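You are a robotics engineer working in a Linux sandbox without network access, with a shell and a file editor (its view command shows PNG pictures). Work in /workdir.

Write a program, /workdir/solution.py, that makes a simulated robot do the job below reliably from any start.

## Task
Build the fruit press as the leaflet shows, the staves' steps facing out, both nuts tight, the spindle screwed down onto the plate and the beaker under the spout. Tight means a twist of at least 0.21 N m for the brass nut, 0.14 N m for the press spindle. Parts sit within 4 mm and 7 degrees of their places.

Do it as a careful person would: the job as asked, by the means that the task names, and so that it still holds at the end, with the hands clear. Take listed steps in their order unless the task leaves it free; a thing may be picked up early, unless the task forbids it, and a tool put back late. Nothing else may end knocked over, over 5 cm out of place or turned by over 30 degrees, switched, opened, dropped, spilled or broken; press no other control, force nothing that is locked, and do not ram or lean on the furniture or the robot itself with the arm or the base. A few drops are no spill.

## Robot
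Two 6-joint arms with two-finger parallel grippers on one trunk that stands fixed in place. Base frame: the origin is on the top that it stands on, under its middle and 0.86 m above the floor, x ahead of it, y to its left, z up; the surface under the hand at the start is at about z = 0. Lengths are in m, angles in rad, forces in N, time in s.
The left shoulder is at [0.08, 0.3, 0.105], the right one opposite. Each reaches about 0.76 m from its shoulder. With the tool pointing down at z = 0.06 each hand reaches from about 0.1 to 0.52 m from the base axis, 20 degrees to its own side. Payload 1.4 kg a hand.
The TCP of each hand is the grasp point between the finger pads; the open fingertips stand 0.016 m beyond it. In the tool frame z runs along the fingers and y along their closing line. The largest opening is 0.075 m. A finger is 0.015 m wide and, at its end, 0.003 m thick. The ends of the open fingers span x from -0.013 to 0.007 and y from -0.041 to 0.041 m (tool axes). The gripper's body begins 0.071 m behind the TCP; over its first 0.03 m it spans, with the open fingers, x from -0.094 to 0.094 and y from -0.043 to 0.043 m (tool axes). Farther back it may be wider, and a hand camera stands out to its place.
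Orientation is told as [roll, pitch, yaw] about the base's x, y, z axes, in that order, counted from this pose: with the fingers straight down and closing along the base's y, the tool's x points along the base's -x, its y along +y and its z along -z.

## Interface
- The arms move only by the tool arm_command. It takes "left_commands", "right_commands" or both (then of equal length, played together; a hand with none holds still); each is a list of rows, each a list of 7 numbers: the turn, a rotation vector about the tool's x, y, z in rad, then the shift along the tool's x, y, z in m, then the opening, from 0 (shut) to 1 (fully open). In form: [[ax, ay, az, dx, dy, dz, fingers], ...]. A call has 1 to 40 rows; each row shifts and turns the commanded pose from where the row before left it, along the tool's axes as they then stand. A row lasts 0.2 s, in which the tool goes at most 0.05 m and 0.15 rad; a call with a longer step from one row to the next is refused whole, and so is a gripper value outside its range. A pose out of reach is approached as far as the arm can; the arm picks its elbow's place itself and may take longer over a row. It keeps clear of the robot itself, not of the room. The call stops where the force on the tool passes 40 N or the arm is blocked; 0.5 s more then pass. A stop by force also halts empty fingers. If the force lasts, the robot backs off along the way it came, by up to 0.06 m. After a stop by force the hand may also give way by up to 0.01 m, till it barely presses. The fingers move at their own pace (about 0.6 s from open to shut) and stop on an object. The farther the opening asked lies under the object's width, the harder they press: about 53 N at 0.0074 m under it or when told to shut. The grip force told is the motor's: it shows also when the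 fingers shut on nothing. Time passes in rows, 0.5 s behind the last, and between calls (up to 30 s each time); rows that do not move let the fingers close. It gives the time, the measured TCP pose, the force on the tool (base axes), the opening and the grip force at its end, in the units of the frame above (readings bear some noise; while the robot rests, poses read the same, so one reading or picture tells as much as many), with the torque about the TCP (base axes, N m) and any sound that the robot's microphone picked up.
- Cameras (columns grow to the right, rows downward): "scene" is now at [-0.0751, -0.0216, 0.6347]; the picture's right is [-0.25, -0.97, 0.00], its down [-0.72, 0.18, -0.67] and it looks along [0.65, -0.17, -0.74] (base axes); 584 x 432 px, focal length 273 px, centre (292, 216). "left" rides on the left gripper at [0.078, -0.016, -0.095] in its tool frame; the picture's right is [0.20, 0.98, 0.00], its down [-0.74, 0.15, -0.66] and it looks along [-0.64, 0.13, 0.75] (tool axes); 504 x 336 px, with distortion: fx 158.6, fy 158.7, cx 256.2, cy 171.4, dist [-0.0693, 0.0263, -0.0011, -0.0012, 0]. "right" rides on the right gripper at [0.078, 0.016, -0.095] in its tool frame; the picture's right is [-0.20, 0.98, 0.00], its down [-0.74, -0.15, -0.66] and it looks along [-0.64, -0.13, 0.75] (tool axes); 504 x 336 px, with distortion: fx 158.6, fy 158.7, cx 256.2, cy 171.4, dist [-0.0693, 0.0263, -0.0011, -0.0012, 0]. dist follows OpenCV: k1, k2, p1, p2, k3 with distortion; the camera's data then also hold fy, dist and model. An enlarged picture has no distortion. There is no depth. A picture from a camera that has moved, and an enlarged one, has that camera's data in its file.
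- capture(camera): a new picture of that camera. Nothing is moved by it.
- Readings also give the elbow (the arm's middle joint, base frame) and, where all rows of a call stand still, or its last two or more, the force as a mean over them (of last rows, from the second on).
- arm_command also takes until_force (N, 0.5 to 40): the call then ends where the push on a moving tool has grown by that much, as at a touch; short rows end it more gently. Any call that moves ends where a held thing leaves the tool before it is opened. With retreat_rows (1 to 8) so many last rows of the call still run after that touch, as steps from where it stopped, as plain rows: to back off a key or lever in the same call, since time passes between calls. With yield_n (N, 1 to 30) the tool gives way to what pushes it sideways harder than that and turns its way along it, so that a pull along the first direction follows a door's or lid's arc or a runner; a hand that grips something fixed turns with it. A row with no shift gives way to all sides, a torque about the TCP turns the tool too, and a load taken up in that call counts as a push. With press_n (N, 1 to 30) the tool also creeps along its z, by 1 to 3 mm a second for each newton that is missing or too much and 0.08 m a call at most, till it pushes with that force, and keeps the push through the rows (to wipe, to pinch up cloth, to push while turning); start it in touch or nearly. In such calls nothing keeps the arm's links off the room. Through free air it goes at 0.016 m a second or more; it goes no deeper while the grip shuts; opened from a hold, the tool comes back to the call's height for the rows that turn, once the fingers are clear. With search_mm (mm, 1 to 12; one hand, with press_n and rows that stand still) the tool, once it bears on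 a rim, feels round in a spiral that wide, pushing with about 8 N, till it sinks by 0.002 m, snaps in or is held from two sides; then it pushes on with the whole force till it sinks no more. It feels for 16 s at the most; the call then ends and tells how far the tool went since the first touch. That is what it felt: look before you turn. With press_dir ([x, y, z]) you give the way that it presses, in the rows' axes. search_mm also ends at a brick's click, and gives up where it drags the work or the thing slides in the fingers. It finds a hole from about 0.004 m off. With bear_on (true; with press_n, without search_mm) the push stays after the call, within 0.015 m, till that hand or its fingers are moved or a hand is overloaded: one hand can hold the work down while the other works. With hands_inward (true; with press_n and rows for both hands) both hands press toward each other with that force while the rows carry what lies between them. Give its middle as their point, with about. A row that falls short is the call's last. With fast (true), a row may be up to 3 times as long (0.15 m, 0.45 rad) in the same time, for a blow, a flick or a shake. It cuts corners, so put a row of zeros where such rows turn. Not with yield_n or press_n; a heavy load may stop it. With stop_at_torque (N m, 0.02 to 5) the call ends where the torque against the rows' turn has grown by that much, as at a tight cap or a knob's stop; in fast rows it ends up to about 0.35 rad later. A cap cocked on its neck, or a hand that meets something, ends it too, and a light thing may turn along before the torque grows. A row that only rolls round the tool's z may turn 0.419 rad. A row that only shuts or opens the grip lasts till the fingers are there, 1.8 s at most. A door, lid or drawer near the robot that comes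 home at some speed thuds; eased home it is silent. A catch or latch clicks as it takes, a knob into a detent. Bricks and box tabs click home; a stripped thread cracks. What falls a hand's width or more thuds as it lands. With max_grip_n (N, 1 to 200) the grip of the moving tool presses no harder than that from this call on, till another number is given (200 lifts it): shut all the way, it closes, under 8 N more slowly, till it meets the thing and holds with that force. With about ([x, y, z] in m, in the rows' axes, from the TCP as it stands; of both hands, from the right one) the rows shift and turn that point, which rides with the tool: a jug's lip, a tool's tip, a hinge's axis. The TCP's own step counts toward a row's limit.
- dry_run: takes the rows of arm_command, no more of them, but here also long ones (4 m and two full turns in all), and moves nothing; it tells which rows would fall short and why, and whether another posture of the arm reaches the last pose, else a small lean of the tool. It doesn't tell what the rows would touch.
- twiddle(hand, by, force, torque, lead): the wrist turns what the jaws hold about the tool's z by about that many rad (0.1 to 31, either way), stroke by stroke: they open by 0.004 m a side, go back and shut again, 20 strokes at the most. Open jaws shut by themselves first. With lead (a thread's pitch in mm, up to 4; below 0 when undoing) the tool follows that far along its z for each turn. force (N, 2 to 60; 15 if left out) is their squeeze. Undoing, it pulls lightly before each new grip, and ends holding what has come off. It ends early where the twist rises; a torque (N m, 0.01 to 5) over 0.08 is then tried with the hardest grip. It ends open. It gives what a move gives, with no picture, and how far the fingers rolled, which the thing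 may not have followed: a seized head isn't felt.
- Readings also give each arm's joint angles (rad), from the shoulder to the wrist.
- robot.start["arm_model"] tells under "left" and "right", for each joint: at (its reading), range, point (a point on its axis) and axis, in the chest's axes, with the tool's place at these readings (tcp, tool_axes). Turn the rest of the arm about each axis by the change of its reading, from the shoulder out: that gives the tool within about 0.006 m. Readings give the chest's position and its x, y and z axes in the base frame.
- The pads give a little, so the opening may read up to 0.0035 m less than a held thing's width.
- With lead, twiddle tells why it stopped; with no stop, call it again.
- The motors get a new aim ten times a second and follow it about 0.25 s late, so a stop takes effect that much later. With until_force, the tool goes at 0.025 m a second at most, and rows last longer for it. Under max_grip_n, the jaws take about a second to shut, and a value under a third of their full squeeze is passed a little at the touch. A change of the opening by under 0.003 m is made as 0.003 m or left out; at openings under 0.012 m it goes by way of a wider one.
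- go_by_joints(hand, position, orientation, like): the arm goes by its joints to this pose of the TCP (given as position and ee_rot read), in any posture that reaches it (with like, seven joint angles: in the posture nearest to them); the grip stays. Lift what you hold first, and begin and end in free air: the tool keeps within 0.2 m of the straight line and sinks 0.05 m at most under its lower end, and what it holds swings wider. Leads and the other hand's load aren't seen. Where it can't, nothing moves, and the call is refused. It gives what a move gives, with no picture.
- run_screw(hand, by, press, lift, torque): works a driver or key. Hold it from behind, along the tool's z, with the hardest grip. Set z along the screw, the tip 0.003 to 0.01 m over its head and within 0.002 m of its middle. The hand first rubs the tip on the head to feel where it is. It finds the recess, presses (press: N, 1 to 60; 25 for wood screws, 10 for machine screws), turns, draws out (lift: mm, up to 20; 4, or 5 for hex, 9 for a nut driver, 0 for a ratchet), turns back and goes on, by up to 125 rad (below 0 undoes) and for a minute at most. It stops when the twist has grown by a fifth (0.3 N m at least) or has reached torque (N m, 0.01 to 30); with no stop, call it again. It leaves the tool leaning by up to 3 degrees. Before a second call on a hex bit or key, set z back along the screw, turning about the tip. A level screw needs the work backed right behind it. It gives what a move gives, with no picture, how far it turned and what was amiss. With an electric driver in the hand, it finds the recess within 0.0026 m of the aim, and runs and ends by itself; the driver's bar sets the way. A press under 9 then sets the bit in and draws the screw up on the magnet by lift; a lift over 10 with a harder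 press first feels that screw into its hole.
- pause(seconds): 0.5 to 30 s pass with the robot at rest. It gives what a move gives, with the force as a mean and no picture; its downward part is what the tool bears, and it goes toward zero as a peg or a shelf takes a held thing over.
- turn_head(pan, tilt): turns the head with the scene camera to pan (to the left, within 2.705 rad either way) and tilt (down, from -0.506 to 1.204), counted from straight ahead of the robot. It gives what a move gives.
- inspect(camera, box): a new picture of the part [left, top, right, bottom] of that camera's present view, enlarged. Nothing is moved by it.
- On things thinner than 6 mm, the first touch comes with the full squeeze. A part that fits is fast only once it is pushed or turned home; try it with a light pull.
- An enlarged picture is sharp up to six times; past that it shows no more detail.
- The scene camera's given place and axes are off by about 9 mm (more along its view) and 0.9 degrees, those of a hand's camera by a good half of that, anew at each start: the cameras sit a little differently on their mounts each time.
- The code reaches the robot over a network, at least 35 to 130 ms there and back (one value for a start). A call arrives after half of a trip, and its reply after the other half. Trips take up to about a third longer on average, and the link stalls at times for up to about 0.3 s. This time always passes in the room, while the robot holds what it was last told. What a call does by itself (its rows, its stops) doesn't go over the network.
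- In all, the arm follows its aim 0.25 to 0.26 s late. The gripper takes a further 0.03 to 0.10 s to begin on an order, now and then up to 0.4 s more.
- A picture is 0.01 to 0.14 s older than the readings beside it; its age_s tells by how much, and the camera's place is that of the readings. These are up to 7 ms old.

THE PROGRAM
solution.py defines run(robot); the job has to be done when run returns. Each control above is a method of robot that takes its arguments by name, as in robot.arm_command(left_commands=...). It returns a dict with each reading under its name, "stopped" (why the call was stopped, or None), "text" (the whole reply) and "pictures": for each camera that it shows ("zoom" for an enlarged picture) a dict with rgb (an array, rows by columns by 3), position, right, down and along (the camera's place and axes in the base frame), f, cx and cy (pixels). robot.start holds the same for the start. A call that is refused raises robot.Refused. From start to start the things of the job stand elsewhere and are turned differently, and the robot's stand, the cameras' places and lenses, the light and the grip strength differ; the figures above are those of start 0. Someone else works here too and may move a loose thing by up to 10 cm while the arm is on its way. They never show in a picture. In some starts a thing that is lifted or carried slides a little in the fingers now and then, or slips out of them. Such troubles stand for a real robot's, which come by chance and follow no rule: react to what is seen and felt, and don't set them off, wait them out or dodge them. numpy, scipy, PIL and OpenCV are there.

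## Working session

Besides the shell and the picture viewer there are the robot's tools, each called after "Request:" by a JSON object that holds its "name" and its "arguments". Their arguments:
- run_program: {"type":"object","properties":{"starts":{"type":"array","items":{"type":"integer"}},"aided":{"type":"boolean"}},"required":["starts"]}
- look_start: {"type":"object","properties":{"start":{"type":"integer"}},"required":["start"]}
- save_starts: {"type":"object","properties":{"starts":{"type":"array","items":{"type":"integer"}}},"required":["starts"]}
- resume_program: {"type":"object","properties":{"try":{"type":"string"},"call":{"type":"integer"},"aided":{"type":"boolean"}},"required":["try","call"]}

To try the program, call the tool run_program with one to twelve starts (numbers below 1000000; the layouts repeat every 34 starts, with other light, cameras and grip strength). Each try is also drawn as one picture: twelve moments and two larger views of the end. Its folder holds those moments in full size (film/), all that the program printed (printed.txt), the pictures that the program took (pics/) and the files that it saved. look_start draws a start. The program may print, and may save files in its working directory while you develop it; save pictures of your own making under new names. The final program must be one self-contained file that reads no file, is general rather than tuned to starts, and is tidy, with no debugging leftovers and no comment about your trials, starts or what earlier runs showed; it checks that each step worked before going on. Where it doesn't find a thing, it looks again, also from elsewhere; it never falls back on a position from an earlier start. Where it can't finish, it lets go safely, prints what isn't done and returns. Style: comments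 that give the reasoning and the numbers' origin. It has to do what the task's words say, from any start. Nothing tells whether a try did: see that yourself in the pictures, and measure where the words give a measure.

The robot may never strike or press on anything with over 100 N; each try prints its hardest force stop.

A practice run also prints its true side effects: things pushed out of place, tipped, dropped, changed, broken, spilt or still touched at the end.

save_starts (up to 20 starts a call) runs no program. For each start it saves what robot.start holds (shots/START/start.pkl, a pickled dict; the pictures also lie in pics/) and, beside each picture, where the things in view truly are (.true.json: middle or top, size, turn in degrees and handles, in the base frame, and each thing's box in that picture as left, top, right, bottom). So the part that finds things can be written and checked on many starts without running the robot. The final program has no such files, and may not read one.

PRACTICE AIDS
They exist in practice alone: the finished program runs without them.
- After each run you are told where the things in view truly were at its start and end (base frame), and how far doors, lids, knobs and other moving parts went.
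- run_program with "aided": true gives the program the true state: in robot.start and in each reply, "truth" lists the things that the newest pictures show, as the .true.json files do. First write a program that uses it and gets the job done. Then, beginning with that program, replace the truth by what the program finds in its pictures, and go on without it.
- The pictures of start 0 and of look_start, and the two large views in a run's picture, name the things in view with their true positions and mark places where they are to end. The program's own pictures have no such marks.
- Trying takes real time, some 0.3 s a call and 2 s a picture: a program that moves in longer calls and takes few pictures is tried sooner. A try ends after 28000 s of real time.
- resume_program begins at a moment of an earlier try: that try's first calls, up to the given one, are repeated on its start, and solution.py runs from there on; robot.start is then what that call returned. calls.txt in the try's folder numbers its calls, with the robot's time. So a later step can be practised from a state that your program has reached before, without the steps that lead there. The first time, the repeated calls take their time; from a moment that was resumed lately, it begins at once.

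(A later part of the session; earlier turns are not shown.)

Request:
{"name": "run_program", "arguments": {"starts": [214,215,216,217,218,219,220,221,222,223]}}

```text
start 214: the program ran to its end; ended at 2135 s after 1607 calls; force stops 0; side effects: none; picture: runs/024_start214/film.png
truly, at the start (base frame, m): press stand middle [0.308, 0.009, 0.11], turned -80.0 degrees; oak stave middle [0.319, 0.392, 0.052], turned -81.0 degrees; oak stave middle [0.328, 0.341, 0.052], turned -81.0 degrees; oak stave middle [0.336, 0.29, 0.052], turned -81.0 degrees; oak stave middle [0.345, 0.239, 0.052], turned -81.0 degrees; oak stave middle [0.353, 0.187, 0.052], turned -81.0 degrees; oak stave middle [0.386, 0.403, 0.052], turned -81.0 degrees; oak stave middle [0.394, 0.352, 0.052], turned -81.0 degrees; oak stave middle [0.402, 0.301, 0.052], turned -81.0 degrees; oak stave middle [0.411, 0.249, 0.052], turned -81.0 degrees; oak stave middle [0.419, 0.198, 0.052], turned -81.0 degrees; steel hoop middle [0.218, 0.311, 0.027], turned -81.0 degrees; mash sieve middle [0.4, -0.215, 0.053], turned -70.0 degrees; press plate middle [0.252, -0.192, 0.029], turned -163.0 degrees; press beam middle [0.488, -0.244, 0.034], turned -81.0 degrees; juice beaker middle [0.188, 0.171, 0.034], turned 139.0 degrees
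truly, at the end (base frame, m): press stand middle [0.308, 0.008, 0.11], turned -80.0 degrees; oak stave middle [0.399, 0.024, 0.115], turned 100.0 degrees; oak stave middle [0.358, 0.066, 0.115], turned 171.0 degrees; oak stave middle [0.3, 0.007, 0.115], turned -80.0 degrees; oak stave middle [0.342, -0.035, 0.115], turned -8.0 degrees; oak stave middle [0.395, -0.007, 0.115], turned 64.0 degrees; oak stave middle [0.385, 0.052, 0.115], turned 135.0 degrees; oak stave middle [0.326, 0.061, 0.115], turned -152.0 degrees; oak stave middle [0.304, 0.039, 0.115], turned -116.0 degrees; oak stave middle [0.315, -0.021, 0.115], turned -45.0 degrees; oak stave middle [0.373, -0.03, 0.115], turned 28.0 degrees; steel hoop middle [0.349, 0.015, 0.144], turned 10.0 degrees; mash sieve middle [0.35, 0.015, 0.132], turned -62.0 degrees; press plate middle [0.35, 0.016, 0.17], turned 179.0 degrees; press beam middle [0.35, 0.015, 0.203], turned -81.0 degrees; juice beaker middle [0.246, -0.003, 0.04], turned -112.0 degrees
The press is built.

start 215: the program ran to its end; ended at 1024 s after 913 calls; force stops 0; side effects: none; picture: runs/024_start215/film.png
truly, at the start (base frame, m): press stand middle [0.338, 0.159, 0.11], turned -103.0 degrees; oak stave middle [0.468, 0.515, 0.052], turned -103.0 degrees; oak stave middle [0.456, 0.464, 0.052], turned -103.0 degrees; oak stave middle [0.444, 0.414, 0.052], turned -103.0 degrees; oak stave middle [0.433, 0.363, 0.052], turned -103.0 degrees; oak stave middle [0.421, 0.312, 0.052], turned -103.0 degrees; oak stave middle [0.533, 0.5, 0.052], turned -103.0 degrees; oak stave middle [0.522, 0.449, 0.052], turned -103.0 degrees; oak stave middle [0.51, 0.398, 0.052], turned -103.0 degrees; oak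 stave middle [0.498, 0.348, 0.052], turned -103.0 degrees; oak stave middle [0.486, 0.297, 0.052], turned -103.0 degrees; steel hoop middle [0.344, 0.478, 0.027], turned -103.0 degrees; mash sieve middle [0.278, -0.075, 0.053], turned -56.0 degrees; press plate middle [0.124, -0.005, 0.024], turned -91.0 degrees; press beam middle [0.386, -0.131, 0.034], turned -103.0 degrees; juice beaker middle [0.218, 0.415, 0.022], turned 109.0 degrees
truly, at the end (base frame, m): press stand middle [0.338, 0.159, 0.11], turned -103.0 degrees; oak stave middle [0.426, 0.169, 0.115], turned 113.0 degrees; oak stave middle [0.406, 0.193, 0.115], turned 149.0 degrees; oak stave middle [0.375, 0.2, 0.115], turned -175.0 degrees; oak stave middle [0.332, 0.13, 0.115], turned -68.0 degrees; oak stave middle [0.429, 0.138, 0.115], turned 76.0 degrees; oak stave middle [0.413, 0.111, 0.115], turned 41.0 degrees; oak stave middle [0.384, 0.099, 0.115], turned 5.0 degrees; oak stave middle [0.347, 0.188, 0.115], turned -139.0 degrees; oak stave middle [0.547, 0.35, 0.017], turned 174.0 degrees; oak stave middle [0.353, 0.106, 0.115], turned -30.0 degrees; steel hoop middle [0.344, 0.478, 0.027], turned -103.0 degrees; mash sieve middle [0.278, -0.075, 0.053], turned -56.0 degrees; press plate middle [0.124, -0.005, 0.024], turned -91.0 degrees; press beam middle [0.386, -0.131, 0.034], turned -103.0 degrees; juice beaker middle [0.218, 0.415, 0.022], turned 109.0 degrees
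Gave up: no grip takes the stave to its place. Not done: staves, hoop, sieve, plate, beam, nuts, spindle, beaker, last look.

start 216: the program ran to its end; ended at 2186 s after 1765 calls; force stops 0; side effects: none; picture: runs/024_start216/film.png
truly, at the start (base frame, m): press stand middle [0.337, 0.137, 0.11], turned -98.0 degrees; oak stave middle [0.437, 0.5, 0.052], turned -99.0 degrees; oak stave middle [0.429, 0.448, 0.052], turned -99.0 degrees; oak stave middle [0.421, 0.397, 0.052], turned -99.0 degrees; oak stave middle [0.414, 0.345, 0.052], turned -99.0 degrees; oak stave middle [0.406, 0.294, 0.052], turned -99.0 degrees; oak stave middle [0.503, 0.49, 0.052], turned -99.0 degrees; oak stave middle [0.496, 0.438, 0.052], turned -99.0 degrees; oak stave middle [0.488, 0.387, 0.052], turned -99.0 degrees; oak stave middle [0.48, 0.335, 0.052], turned -99.0 degrees; oak stave middle [0.472, 0.284, 0.052], turned -99.0 degrees; steel hoop middle [0.316, 0.453, 0.027], turned -99.0 degrees; mash sieve middle [0.326, -0.055, 0.053], turned -98.0 degrees; press plate middle [0.132, 0.019, 0.017], turned 158.0 degrees; press beam middle [0.411, -0.148, 0.034], turned -98.0 degrees; juice beaker middle [0.173, 0.292, 0.022], turned 121.0 degrees
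truly, at the end (base frame, m): press stand middle [0.338, 0.138, 0.11], turned -98.0 degrees; oak stave middle [0.425, 0.156, 0.115], turned 117.0 degrees; oak stave middle [0.402, 0.177, 0.115], turned 154.0 degrees; oak stave middle [0.371, 0.182, 0.115], turned -170.0 degrees; oak stave middle [0.357, 0.085, 0.115], turned -27.0 degrees; oak stave middle [0.43, 0.125, 0.115], turned 82.0 degrees; oak stave middle [0.388, 0.081, 0.115], turned 10.0 degrees; oak stave middle [0.343, 0.167, 0.115], turned -134.0 degrees; oak stave middle [0.33, 0.139, 0.115], turned -98.0 degrees; oak stave middle [0.335, 0.107, 0.115], turned -62.0 degrees; oak stave middle [0.416, 0.096, 0.115], turned 46.0 degrees; steel hoop middle [0.381, 0.131, 0.145], turned 172.0 degrees; mash sieve middle [0.38, 0.131, 0.132], turned -31.0 degrees; press plate middle [0.381, 0.131, 0.17], turned -90.0 degrees; press beam middle [0.38, 0.132, 0.203], turned -98.0 degrees; juice beaker middle [0.276, 0.145, 0.04], turned 149.0 degrees
The press is built.

start 217: the program ran to its end; ended at 2043 s after 1542 calls; force stops 0; side effects: none; picture: runs/024_start217/film.png
truly, at the start (base frame, m): press stand middle [0.354, -0.048, 0.11], turned -79.0 degrees; oak stave middle [0.328, 0.33, 0.052], turned -79.0 degrees; oak stave middle [0.337, 0.279, 0.052], turned -79.0 degrees; oak stave middle [0.347, 0.228, 0.052], turned -79.0 degrees; oak stave middle [0.357, 0.177, 0.052], turned -79.0 degrees; oak stave middle [0.367, 0.126, 0.052], turned -79.0 degrees; oak stave middle [0.393, 0.343, 0.052], turned -79.0 degrees; oak stave middle [0.403, 0.292, 0.052], turned -79.0 degrees; oak stave middle [0.413, 0.241, 0.052], turned -79.0 degrees; oak stave middle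 [0.423, 0.19, 0.052], turned -79.0 degrees; oak stave middle [0.433, 0.139, 0.052], turned -79.0 degrees; steel hoop middle [0.229, 0.246, 0.027], turned -79.0 degrees; mash sieve middle [0.405, -0.233, 0.053], turned -79.0 degrees; press plate middle [0.266, -0.261, 0.029], turned 47.0 degrees; press beam middle [0.516, -0.294, 0.034], turned -79.0 degrees; juice beaker middle [0.147, 0.118, 0.022], turned -94.0 degrees
truly, at the end (base frame, m): press stand middle [0.354, -0.048, 0.11], turned -79.0 degrees; oak stave middle [0.446, -0.03, 0.115], turned 101.0 degrees; oak stave middle [0.371, 0.005, 0.115], turned -151.0 degrees; oak stave middle [0.402, 0.011, 0.115], turned 173.0 degrees; oak stave middle [0.361, -0.077, 0.115], turned -43.0 degrees; oak stave middle [0.442, -0.061, 0.115], turned 64.0 degrees; oak stave middle [0.431, -0.003, 0.115], turned 137.0 degrees; oak stave middle [0.347, -0.049, 0.115], turned -79.0 degrees; oak stave middle [0.39, -0.09, 0.115], turned -7.0 degrees; oak stave middle [0.35, -0.018, 0.115], turned -115.0 degrees; oak stave middle [0.421, -0.084, 0.115], turned 29.0 degrees; steel hoop middle [0.397, -0.04, 0.144], turned -170.0 degrees; mash sieve middle [0.397, -0.039, 0.132], turned -19.0 degrees; press plate middle [0.397, -0.039, 0.17], turned 26.0 degrees; press beam middle [0.395, -0.039, 0.203], turned -79.0 degrees; juice beaker middle [0.29, -0.061, 0.04], turned 15.0 degrees
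The press is built.

start 218: the program ran to its end; ended at 2030 s after 1552 calls; force stops 0; side effects: none; picture: runs/024_start218/film.png
truly, at the start (base frame, m): press stand middle [0.348, -0.002, 0.11], turned -85.0 degrees; oak stave middle [0.358, 0.377, 0.052], turned -85.0 degrees; oak stave middle [0.363, 0.325, 0.052], turned -85.0 degrees; oak stave middle [0.368, 0.273, 0.052], turned -85.0 degrees; oak stave middle [0.373, 0.222, 0.052], turned -85.0 degrees; oak stave middle [0.378, 0.17, 0.052], turned -85.0 degrees; oak stave middle [0.424, 0.383, 0.052], turned -85.0 degrees; oak stave middle [0.429, 0.331, 0.052], turned -85.0 degrees; oak stave middle [0.434, 0.28, 0.052], turned -85.0 degrees; oak stave middle [0.439, 0.228, 0.052], turned -85.0 degrees; oak stave middle [0.444, 0.176, 0.052], turned -85.0 degrees; steel hoop middle [0.251, 0.302, 0.027], turned -85.0 degrees; mash sieve middle [0.332, -0.247, 0.053], turned -176.0 degrees; press plate middle [0.184, -0.261, 0.017], turned -117.0 degrees; press beam middle [0.486, -0.262, 0.034], turned -85.0 degrees; juice beaker middle [0.15, 0.117, 0.022], turned 141.0 degrees
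truly, at the end (base frame, m): press stand middle [0.348, -0.002, 0.11], turned -85.0 degrees; oak stave middle [0.441, 0.007, 0.115], turned 96.0 degrees; oak stave middle [0.402, 0.052, 0.115], turned 167.0 degrees; oak stave middle [0.34, -0.003, 0.115], turned -85.0 degrees; oak stave middle [0.353, -0.032, 0.115], turned -48.0 degrees; oak stave middle [0.411, -0.045, 0.115], turned 23.0 degrees; oak stave middle [0.429, 0.036, 0.115], turned 131.0 degrees; oak stave middle [0.435, -0.023, 0.115], turned 59.0 degrees; oak stave middle [0.371, 0.049, 0.115], turned -157.0 degrees; oak stave middle [0.347, 0.028, 0.115], turned -121.0 degrees; oak stave middle [0.379, -0.047, 0.115], turned -12.0 degrees; steel hoop middle [0.39, 0.002, 0.144], turned 6.0 degrees; mash sieve middle [0.39, 0.002, 0.132], turned -178.0 degrees; press plate middle [0.389, 0.002, 0.17], turned -165.0 degrees; press beam middle [0.391, 0.003, 0.203], turned -85.0 degrees; juice beaker middle [0.286, -0.009, 0.04], turned -111.0 degrees
The press is built.

start 219: the program ran to its end; ended at 2024 s after 1597 calls; force stops 0; side effects: none; picture: runs/024_start219/film.png
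truly, at the start (base frame, m): press stand middle [0.328, 0.01, 0.11], turned -82.0 degrees; oak stave middle [0.312, 0.381, 0.052], turned -83.0 degrees; oak stave middle [0.318, 0.33, 0.052], turned -83.0 degrees; oak stave middle [0.324, 0.278, 0.052], turned -83.0 degrees; oak stave middle [0.33, 0.226, 0.052], turned -83.0 degrees; oak stave middle [0.336, 0.175, 0.052], turned -83.0 degrees; oak stave middle [0.378, 0.389, 0.052], turned -83.0 degrees; oak stave middle [0.384, 0.337, 0.052], turned -83.0 degrees; oak stave middle [0.39, 0.286, 0.052], turned -83.0 degrees; oak stave middle [0.396, 0.234, 0.052], turned -83.0 degrees; oak stave middle [0.402, 0.183, 0.052], turned -83.0 degrees; steel hoop middle [0.207, 0.305, 0.027], turned -83.0 degrees; mash sieve middle [0.331, -0.167, 0.053], turned 111.0 degrees; press plate middle [0.185, -0.195, 0.024], turned 122.0 degrees; press beam middle [0.477, -0.244, 0.034], turned -82.0 degrees; juice beaker middle [0.112, 0.126, 0.022], turned 122.0 degrees
truly, at the end (base frame, m): press stand middle [0.328, 0.01, 0.11], turned -82.0 degrees; oak stave middle [0.419, 0.023, 0.115], turned 98.0 degrees; oak stave middle [0.407, 0.051, 0.115], turned 134.0 degrees; oak stave middle [0.348, 0.062, 0.115], turned -155.0 degrees; oak stave middle [0.334, -0.02, 0.115], turned -46.0 degrees; oak stave middle [0.415, -0.008, 0.115], turned 62.0 degrees; oak stave middle [0.393, -0.03, 0.115], turned 26.0 degrees; oak stave middle [0.379, 0.066, 0.115], turned 170.0 degrees; oak stave middle [0.325, 0.04, 0.115], turned -118.0 degrees; oak stave middle [0.32, 0.008, 0.115], turned -82.0 degrees; oak stave middle [0.361, -0.035, 0.115], turned -10.0 degrees; steel hoop middle [0.37, 0.016, 0.144], turned 9.0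 degrees; mash sieve middle [0.37, 0.015, 0.132], turned 93.0 degrees; press plate middle [0.371, 0.016, 0.17], turned 84.0 degrees; press beam middle [0.369, 0.015, 0.203], turned -82.0 degrees; juice beaker middle [0.266, 0.002, 0.04], turned 51.0 degrees
The press is built.

start 220: the program ran to its end; ended at 2020 s after 1572 calls; force stops 0; side effects: none; picture: runs/024_start220/film.png
truly, at the start (base frame, m): press stand middle [0.354, -0.023, 0.11], turned -82.0 degrees; oak stave middle [0.349, 0.355, 0.052], turned -82.0 degrees; oak stave middle [0.356, 0.304, 0.052], turned -82.0 degrees; oak stave middle [0.363, 0.252, 0.052], turned -82.0 degrees; oak stave middle [0.37, 0.201, 0.052], turned -82.0 degrees; oak stave middle [0.377, 0.149, 0.052], turned -82.0 degrees; oak stave middle [0.415, 0.364, 0.052], turned -82.0 degrees; oak stave middle [0.422, 0.313, 0.052], turned -82.0 degrees; oak stave middle [0.429, 0.261, 0.052], turned -82.0 degrees; oak stave middle [0.436, 0.21, 0.052], turned -82.0 degrees; oak stave middle [0.443, 0.158, 0.052], turned -82.0 degrees; steel hoop middle [0.246, 0.277, 0.027], turned -82.0 degrees; mash sieve middle [0.398, -0.256, 0.053], turned -105.0 degrees; press plate middle [0.25, -0.221, 0.029], turned 18.0 degrees; press beam middle [0.502, -0.278, 0.034], turned -82.0 degrees; juice beaker middle [0.217, 0.138, 0.034], turned 83.0 degrees
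truly, at the end (base frame, m): press stand middle [0.354, -0.023, 0.11], turned -82.0 degrees; oak stave middle [0.447, -0.011, 0.115], turned 97.0 degrees; oak stave middle [0.347, -0.024, 0.115], turned -82.0 degrees; oak stave middle [0.406, 0.033, 0.115], turned 168.0 degrees; oak stave middle [0.388, -0.068, 0.115], turned -11.0 degrees; oak stave middle [0.441, -0.042, 0.115], turned 62.0 degrees; oak stave middle [0.434, 0.018, 0.115], turned 135.0 degrees; oak stave middle [0.375, 0.028, 0.115], turned -154.0 degrees; oak stave middle [0.352, 0.007, 0.115], turned -118.0 degrees; oak stave middle [0.36, -0.052, 0.115], turned -46.0 degrees; oak stave middle [0.419, -0.064, 0.115], turned 26.0 degrees; steel hoop middle [0.398, -0.017, 0.144], turned -173.0 degrees; mash sieve middle [0.398, -0.016, 0.132], turned -27.0 degrees; press plate middle [0.398, -0.016, 0.17], turned -14.0 degrees; press beam middle [0.396, -0.017, 0.203], turned 97.0 degrees; juice beaker middle [0.292, -0.033, 0.04], turned 175.0 degrees
The press is built.

start 221: the program ran to its end; ended at 2214 s after 1689 calls; force stops 1, the hardest at 40 N; side effects: none; picture: runs/024_start221/film.png
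truly, at the start (base frame, m): press stand middle [0.359, 0.121, 0.11], turned -100.0 degrees; oak stave middle [0.451, 0.484, 0.052], turned -99.0 degrees; oak stave middle [0.444, 0.433, 0.052], turned -99.0 degrees; oak stave middle [0.436, 0.381, 0.052], turned -99.0 degrees; oak stave middle [0.428, 0.33, 0.052], turned -99.0 degrees; oak stave middle [0.421, 0.278, 0.052], turned -99.0 degrees; oak stave middle [0.518, 0.474, 0.052], turned -99.0 degrees; oak stave middle [0.51, 0.423, 0.052], turned -99.0 degrees; oak stave middle [0.502, 0.371, 0.052], turned -99.0 degrees; oak stave middle [0.495, 0.32, 0.052], turned -99.0 degrees; oak stave middle [0.487, 0.268, 0.052], turned -99.0 degrees; steel hoop middle [0.33, 0.437, 0.027], turned -99.0 degrees; mash sieve middle [0.337, -0.073, 0.053], turned -99.0 degrees; press plate middle [0.147, -0.047, 0.023], turned 49.0 degrees; press beam middle [0.421, -0.167, 0.034], turned -99.0 degrees; juice beaker middle [0.177, 0.278, 0.022], turned -164.0 degrees
truly, at the end (base frame, m): press stand middle [0.36, 0.12, 0.11], turned -100.0 degrees; oak stave middle [0.395, 0.163, 0.115], turned -172.0 degrees; oak stave middle [0.378, 0.068, 0.115], turned -30.0 degrees; oak stave middle [0.437, 0.076, 0.115], turned 44.0 degrees; oak stave middle [0.452, 0.104, 0.115], turned 79.0 degrees; oak stave middle [0.409, 0.062, 0.115], turned 7.0 degrees; oak stave middle [0.367, 0.149, 0.115], turned -136.0 degrees; oak stave middle [0.353, 0.121, 0.115], turned -100.0 degrees; oak stave middle [0.357, 0.091, 0.115], turned -64.0 degrees; steel hoop middle [0.403, 0.112, 0.144], turned 170.0 degrees; mash sieve middle [0.403, 0.112, 0.132], turned -35.0 degrees; press plate middle [0.404, 0.112, 0.17], turned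 163.0 degrees; press beam middle [0.403, 0.114, 0.203], turned -100.0 degrees; juice beaker middle [0.299, 0.131, 0.04], turned 88.0 degrees; brass nut middle [0.385, 0.021, 0.216], turned -175.0 degrees; brass nut middle [0.419, 0.204, 0.216], turned -155.0 degrees
The press is built.

start 222: the program ran to its end; ended at 2130 s after 1649 calls; force stops 0; side effects: none; picture: runs/024_start222/film.png
truly, at the start (base frame, m): press stand middle [0.316, -0.034, 0.11], turned -87.0 degrees; oak stave middle [0.339, 0.344, 0.052], turned -87.0 degrees; oak stave middle [0.342, 0.292, 0.052], turned -87.0 degrees; oak stave middle [0.345, 0.24, 0.052], turned -87.0 degrees; oak stave middle [0.348, 0.188, 0.052], turned -87.0 degrees; oak stave middle [0.351, 0.136, 0.052], turned -87.0 degrees; oak stave middle [0.406, 0.348, 0.052], turned -87.0 degrees; oak stave middle [0.409, 0.296, 0.052], turned -87.0 degrees; oak stave middle [0.412, 0.244, 0.052], turned -87.0 degrees; oak stave middle [0.415, 0.192, 0.052], turned -87.0 degrees; oak stave middle [0.418, 0.14, 0.052], turned -87.0 degrees; steel hoop middle [0.23, 0.274, 0.027], turned -87.0 degrees; mash sieve middle [0.305, -0.245, 0.053], turned 107.0 degrees; press plate middle [0.171, -0.238, 0.026], turned -144.0 degrees; press beam middle [0.444, -0.299, 0.034], turned -87.0 degrees; juice beaker middle [0.224, 0.126, 0.034], turned 60.0 degrees
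truly, at the end (base frame, m): press stand middle [0.316, -0.034, 0.11], turned -87.0 degrees; oak stave middle [0.408, -0.029, 0.115], turned 93.0 degrees; oak stave middle [0.34, 0.017, 0.115], turned -159.0 degrees; oak stave middle [0.371, 0.018, 0.115], turned 165.0 degrees; oak stave middle [0.345, -0.081, 0.115], turned -14.0 degrees; oak stave middle [0.401, -0.059, 0.115], turned 57.0 degrees; oak stave middle [0.398, 0.001, 0.115], turned 129.0 degrees; oak stave middle [0.315, -0.004, 0.115], turned -123.0 degrees; oak stave middle [0.307, -0.035, 0.115], turned -87.0 degrees; oak stave middle [0.319, -0.064, 0.115], turned -50.0 degrees; oak stave middle [0.377, -0.079, 0.115], turned 21.0 degrees; steel hoop middle [0.357, -0.032, 0.144], turned 3.0 degrees; mash sieve middle [0.357, -0.029, 0.132], turned -177.0 degrees; press plate middle [0.357, -0.03, 0.17], turned -133.0 degrees; press beam middle [0.358, -0.032, 0.203], turned 93.0 degrees; juice beaker middle [0.251, -0.038, 0.04], turned 139.0 degrees
The press is built.

start 223: the program ran to its end; ended at 1551 s after 1496 calls; force stops 0; side effects: none; picture: runs/024_start223/film.png
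truly, at the start (base frame, m): press stand middle [0.356, 0.009, 0.11], turned -83.0 degrees; oak stave middle [0.344, 0.385, 0.052], turned -81.0 degrees; oak stave middle [0.352, 0.334, 0.052], turned -81.0 degrees; oak stave middle [0.36, 0.282, 0.052], turned -81.0 degrees; oak stave middle [0.368, 0.231, 0.052], turned -81.0 degrees; oak stave middle [0.376, 0.18, 0.052], turned -81.0 degrees; oak stave middle [0.41, 0.396, 0.052], turned -81.0 degrees; oak stave middle [0.418, 0.344, 0.052], turned -81.0 degrees; oak stave middle [0.426, 0.293, 0.052], turned -81.0 degrees; oak stave middle [0.434, 0.241, 0.052], turned -81.0 degrees; oak stave middle [0.442, 0.19, 0.052], turned -81.0 degrees; steel hoop middle [0.242, 0.304, 0.027], turned -81.0 degrees; mash sieve middle [0.402, -0.181, 0.053], turned -81.0 degrees; press plate middle [0.292, -0.181, 0.029], turned 86.0 degrees; press beam middle [0.51, -0.245, 0.034], turned -81.0 degrees; juice beaker middle [0.144, 0.202, 0.022], turned 172.0 degrees
truly, at the end (base frame, m): press stand middle [0.356, 0.009, 0.11], turned -83.0 degrees; oak stave middle [0.448, 0.019, 0.115], turned 97.0 degrees; oak stave middle [0.409, 0.063, 0.115], turned 168.0 degrees; oak stave middle [0.348, 0.008, 0.115], turned -84.0 degrees; oak stave middle [0.389, -0.037, 0.115], turned -11.0 degrees; oak stave middle [0.42, -0.032, 0.115], turned 25.0 degrees; oak stave middle [0.436, 0.047, 0.115], turned 132.0 degrees; oak stave middle [0.443, -0.011, 0.115], turned 62.0 degrees; oak stave middle [0.377, 0.06, 0.115], turned -155.0 degrees; oak stave middle [0.354, 0.039, 0.115], turned -119.0 degrees; oak stave middle [0.361, -0.021, 0.115], turned -47.0 degrees; steel hoop middle [0.396, 0.013, 0.144], turned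 7.0 degrees; mash sieve middle [0.397, 0.013, 0.132], turned -74.0 degrees; press plate middle [0.398, 0.013, 0.17], turned 55.0 degrees; press beam middle [0.571, -0.24, 0.014], turned -78.0 degrees; juice beaker middle [0.144, 0.202, 0.022], turned 172.0 degrees
Gave up: no grip takes the beam to its place. Not done: beam, nuts, spindle, beaker, last look.
```

```bash
cd /workdir && cp -r src /tmp/src_024 && cp solution.py /tmp/solution_024.py && ls runs/024_start215 runs/024_start215/film && ls runs/024_start215/pics | tail -30 && tail -30 runs/024_start215/calls.txt | cut -c1-200
```

```text
runs/024_start215:
calls.txt
film
film.png
pics
printed.txt
solution.py

runs/024_start215/film:
00_0s.png
01_40s.png
02_81s.png
03_138s.png
04_227s.png
05_310s.png
06_428s.png
07_591s.png
08_772s.png
09_889s.png
10_957s.png
11_1024s.png
924_zoom.json
924_zoom.png
927_scene.json
927_scene.png
930_zoom.json
930_zoom.png
931_zoom.json
931_zoom.png
934_zoom.json
934_zoom.png
936_zoom.json
936_zoom.png
939_scene.json
939_scene.png
942_zoom.json
942_zoom.png
943_zoom.json
943_zoom.png
946_zoom.json
946_zoom.png
948_zoom.json
948_zoom.png
951_scene.json
951_scene.png
954_zoom.json
954_zoom.png
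955_zoom.json
955_zoom.png
958_zoom.json
958_zoom.png
884 964.6 s go_by_joints
885 971.0 s arm_command
886 971.0 s inspect
887 975.4 s pause
888 975.4 s inspect
889 976.3 s go_by_joints
890 980.7 s arm_command
891 980.8 s capture
892 981.6 s go_by_joints
893 985.6 s arm_command
894 985.7 s inspect
895 985.8 s inspect
896 988.4 s go_by_joints
897 993.1 s arm_command
898 993.2 s inspect
899 997.4 s pause
900 997.5 s inspect
901 998.3 s go_by_joints
902 1000.9 s arm_command
903 1001.0 s capture
904 1001.8 s go_by_joints
905 1005.4 s arm_command
906 1005.5 s inspect
907 1005.5 s inspect
908 1008.2 s go_by_joints
909 1014.8 s arm_command
910 1014.9 s inspect
911 1019.0 s pause
912 1019.9 s go_by_joints
913 1023.9 s arm_command
```

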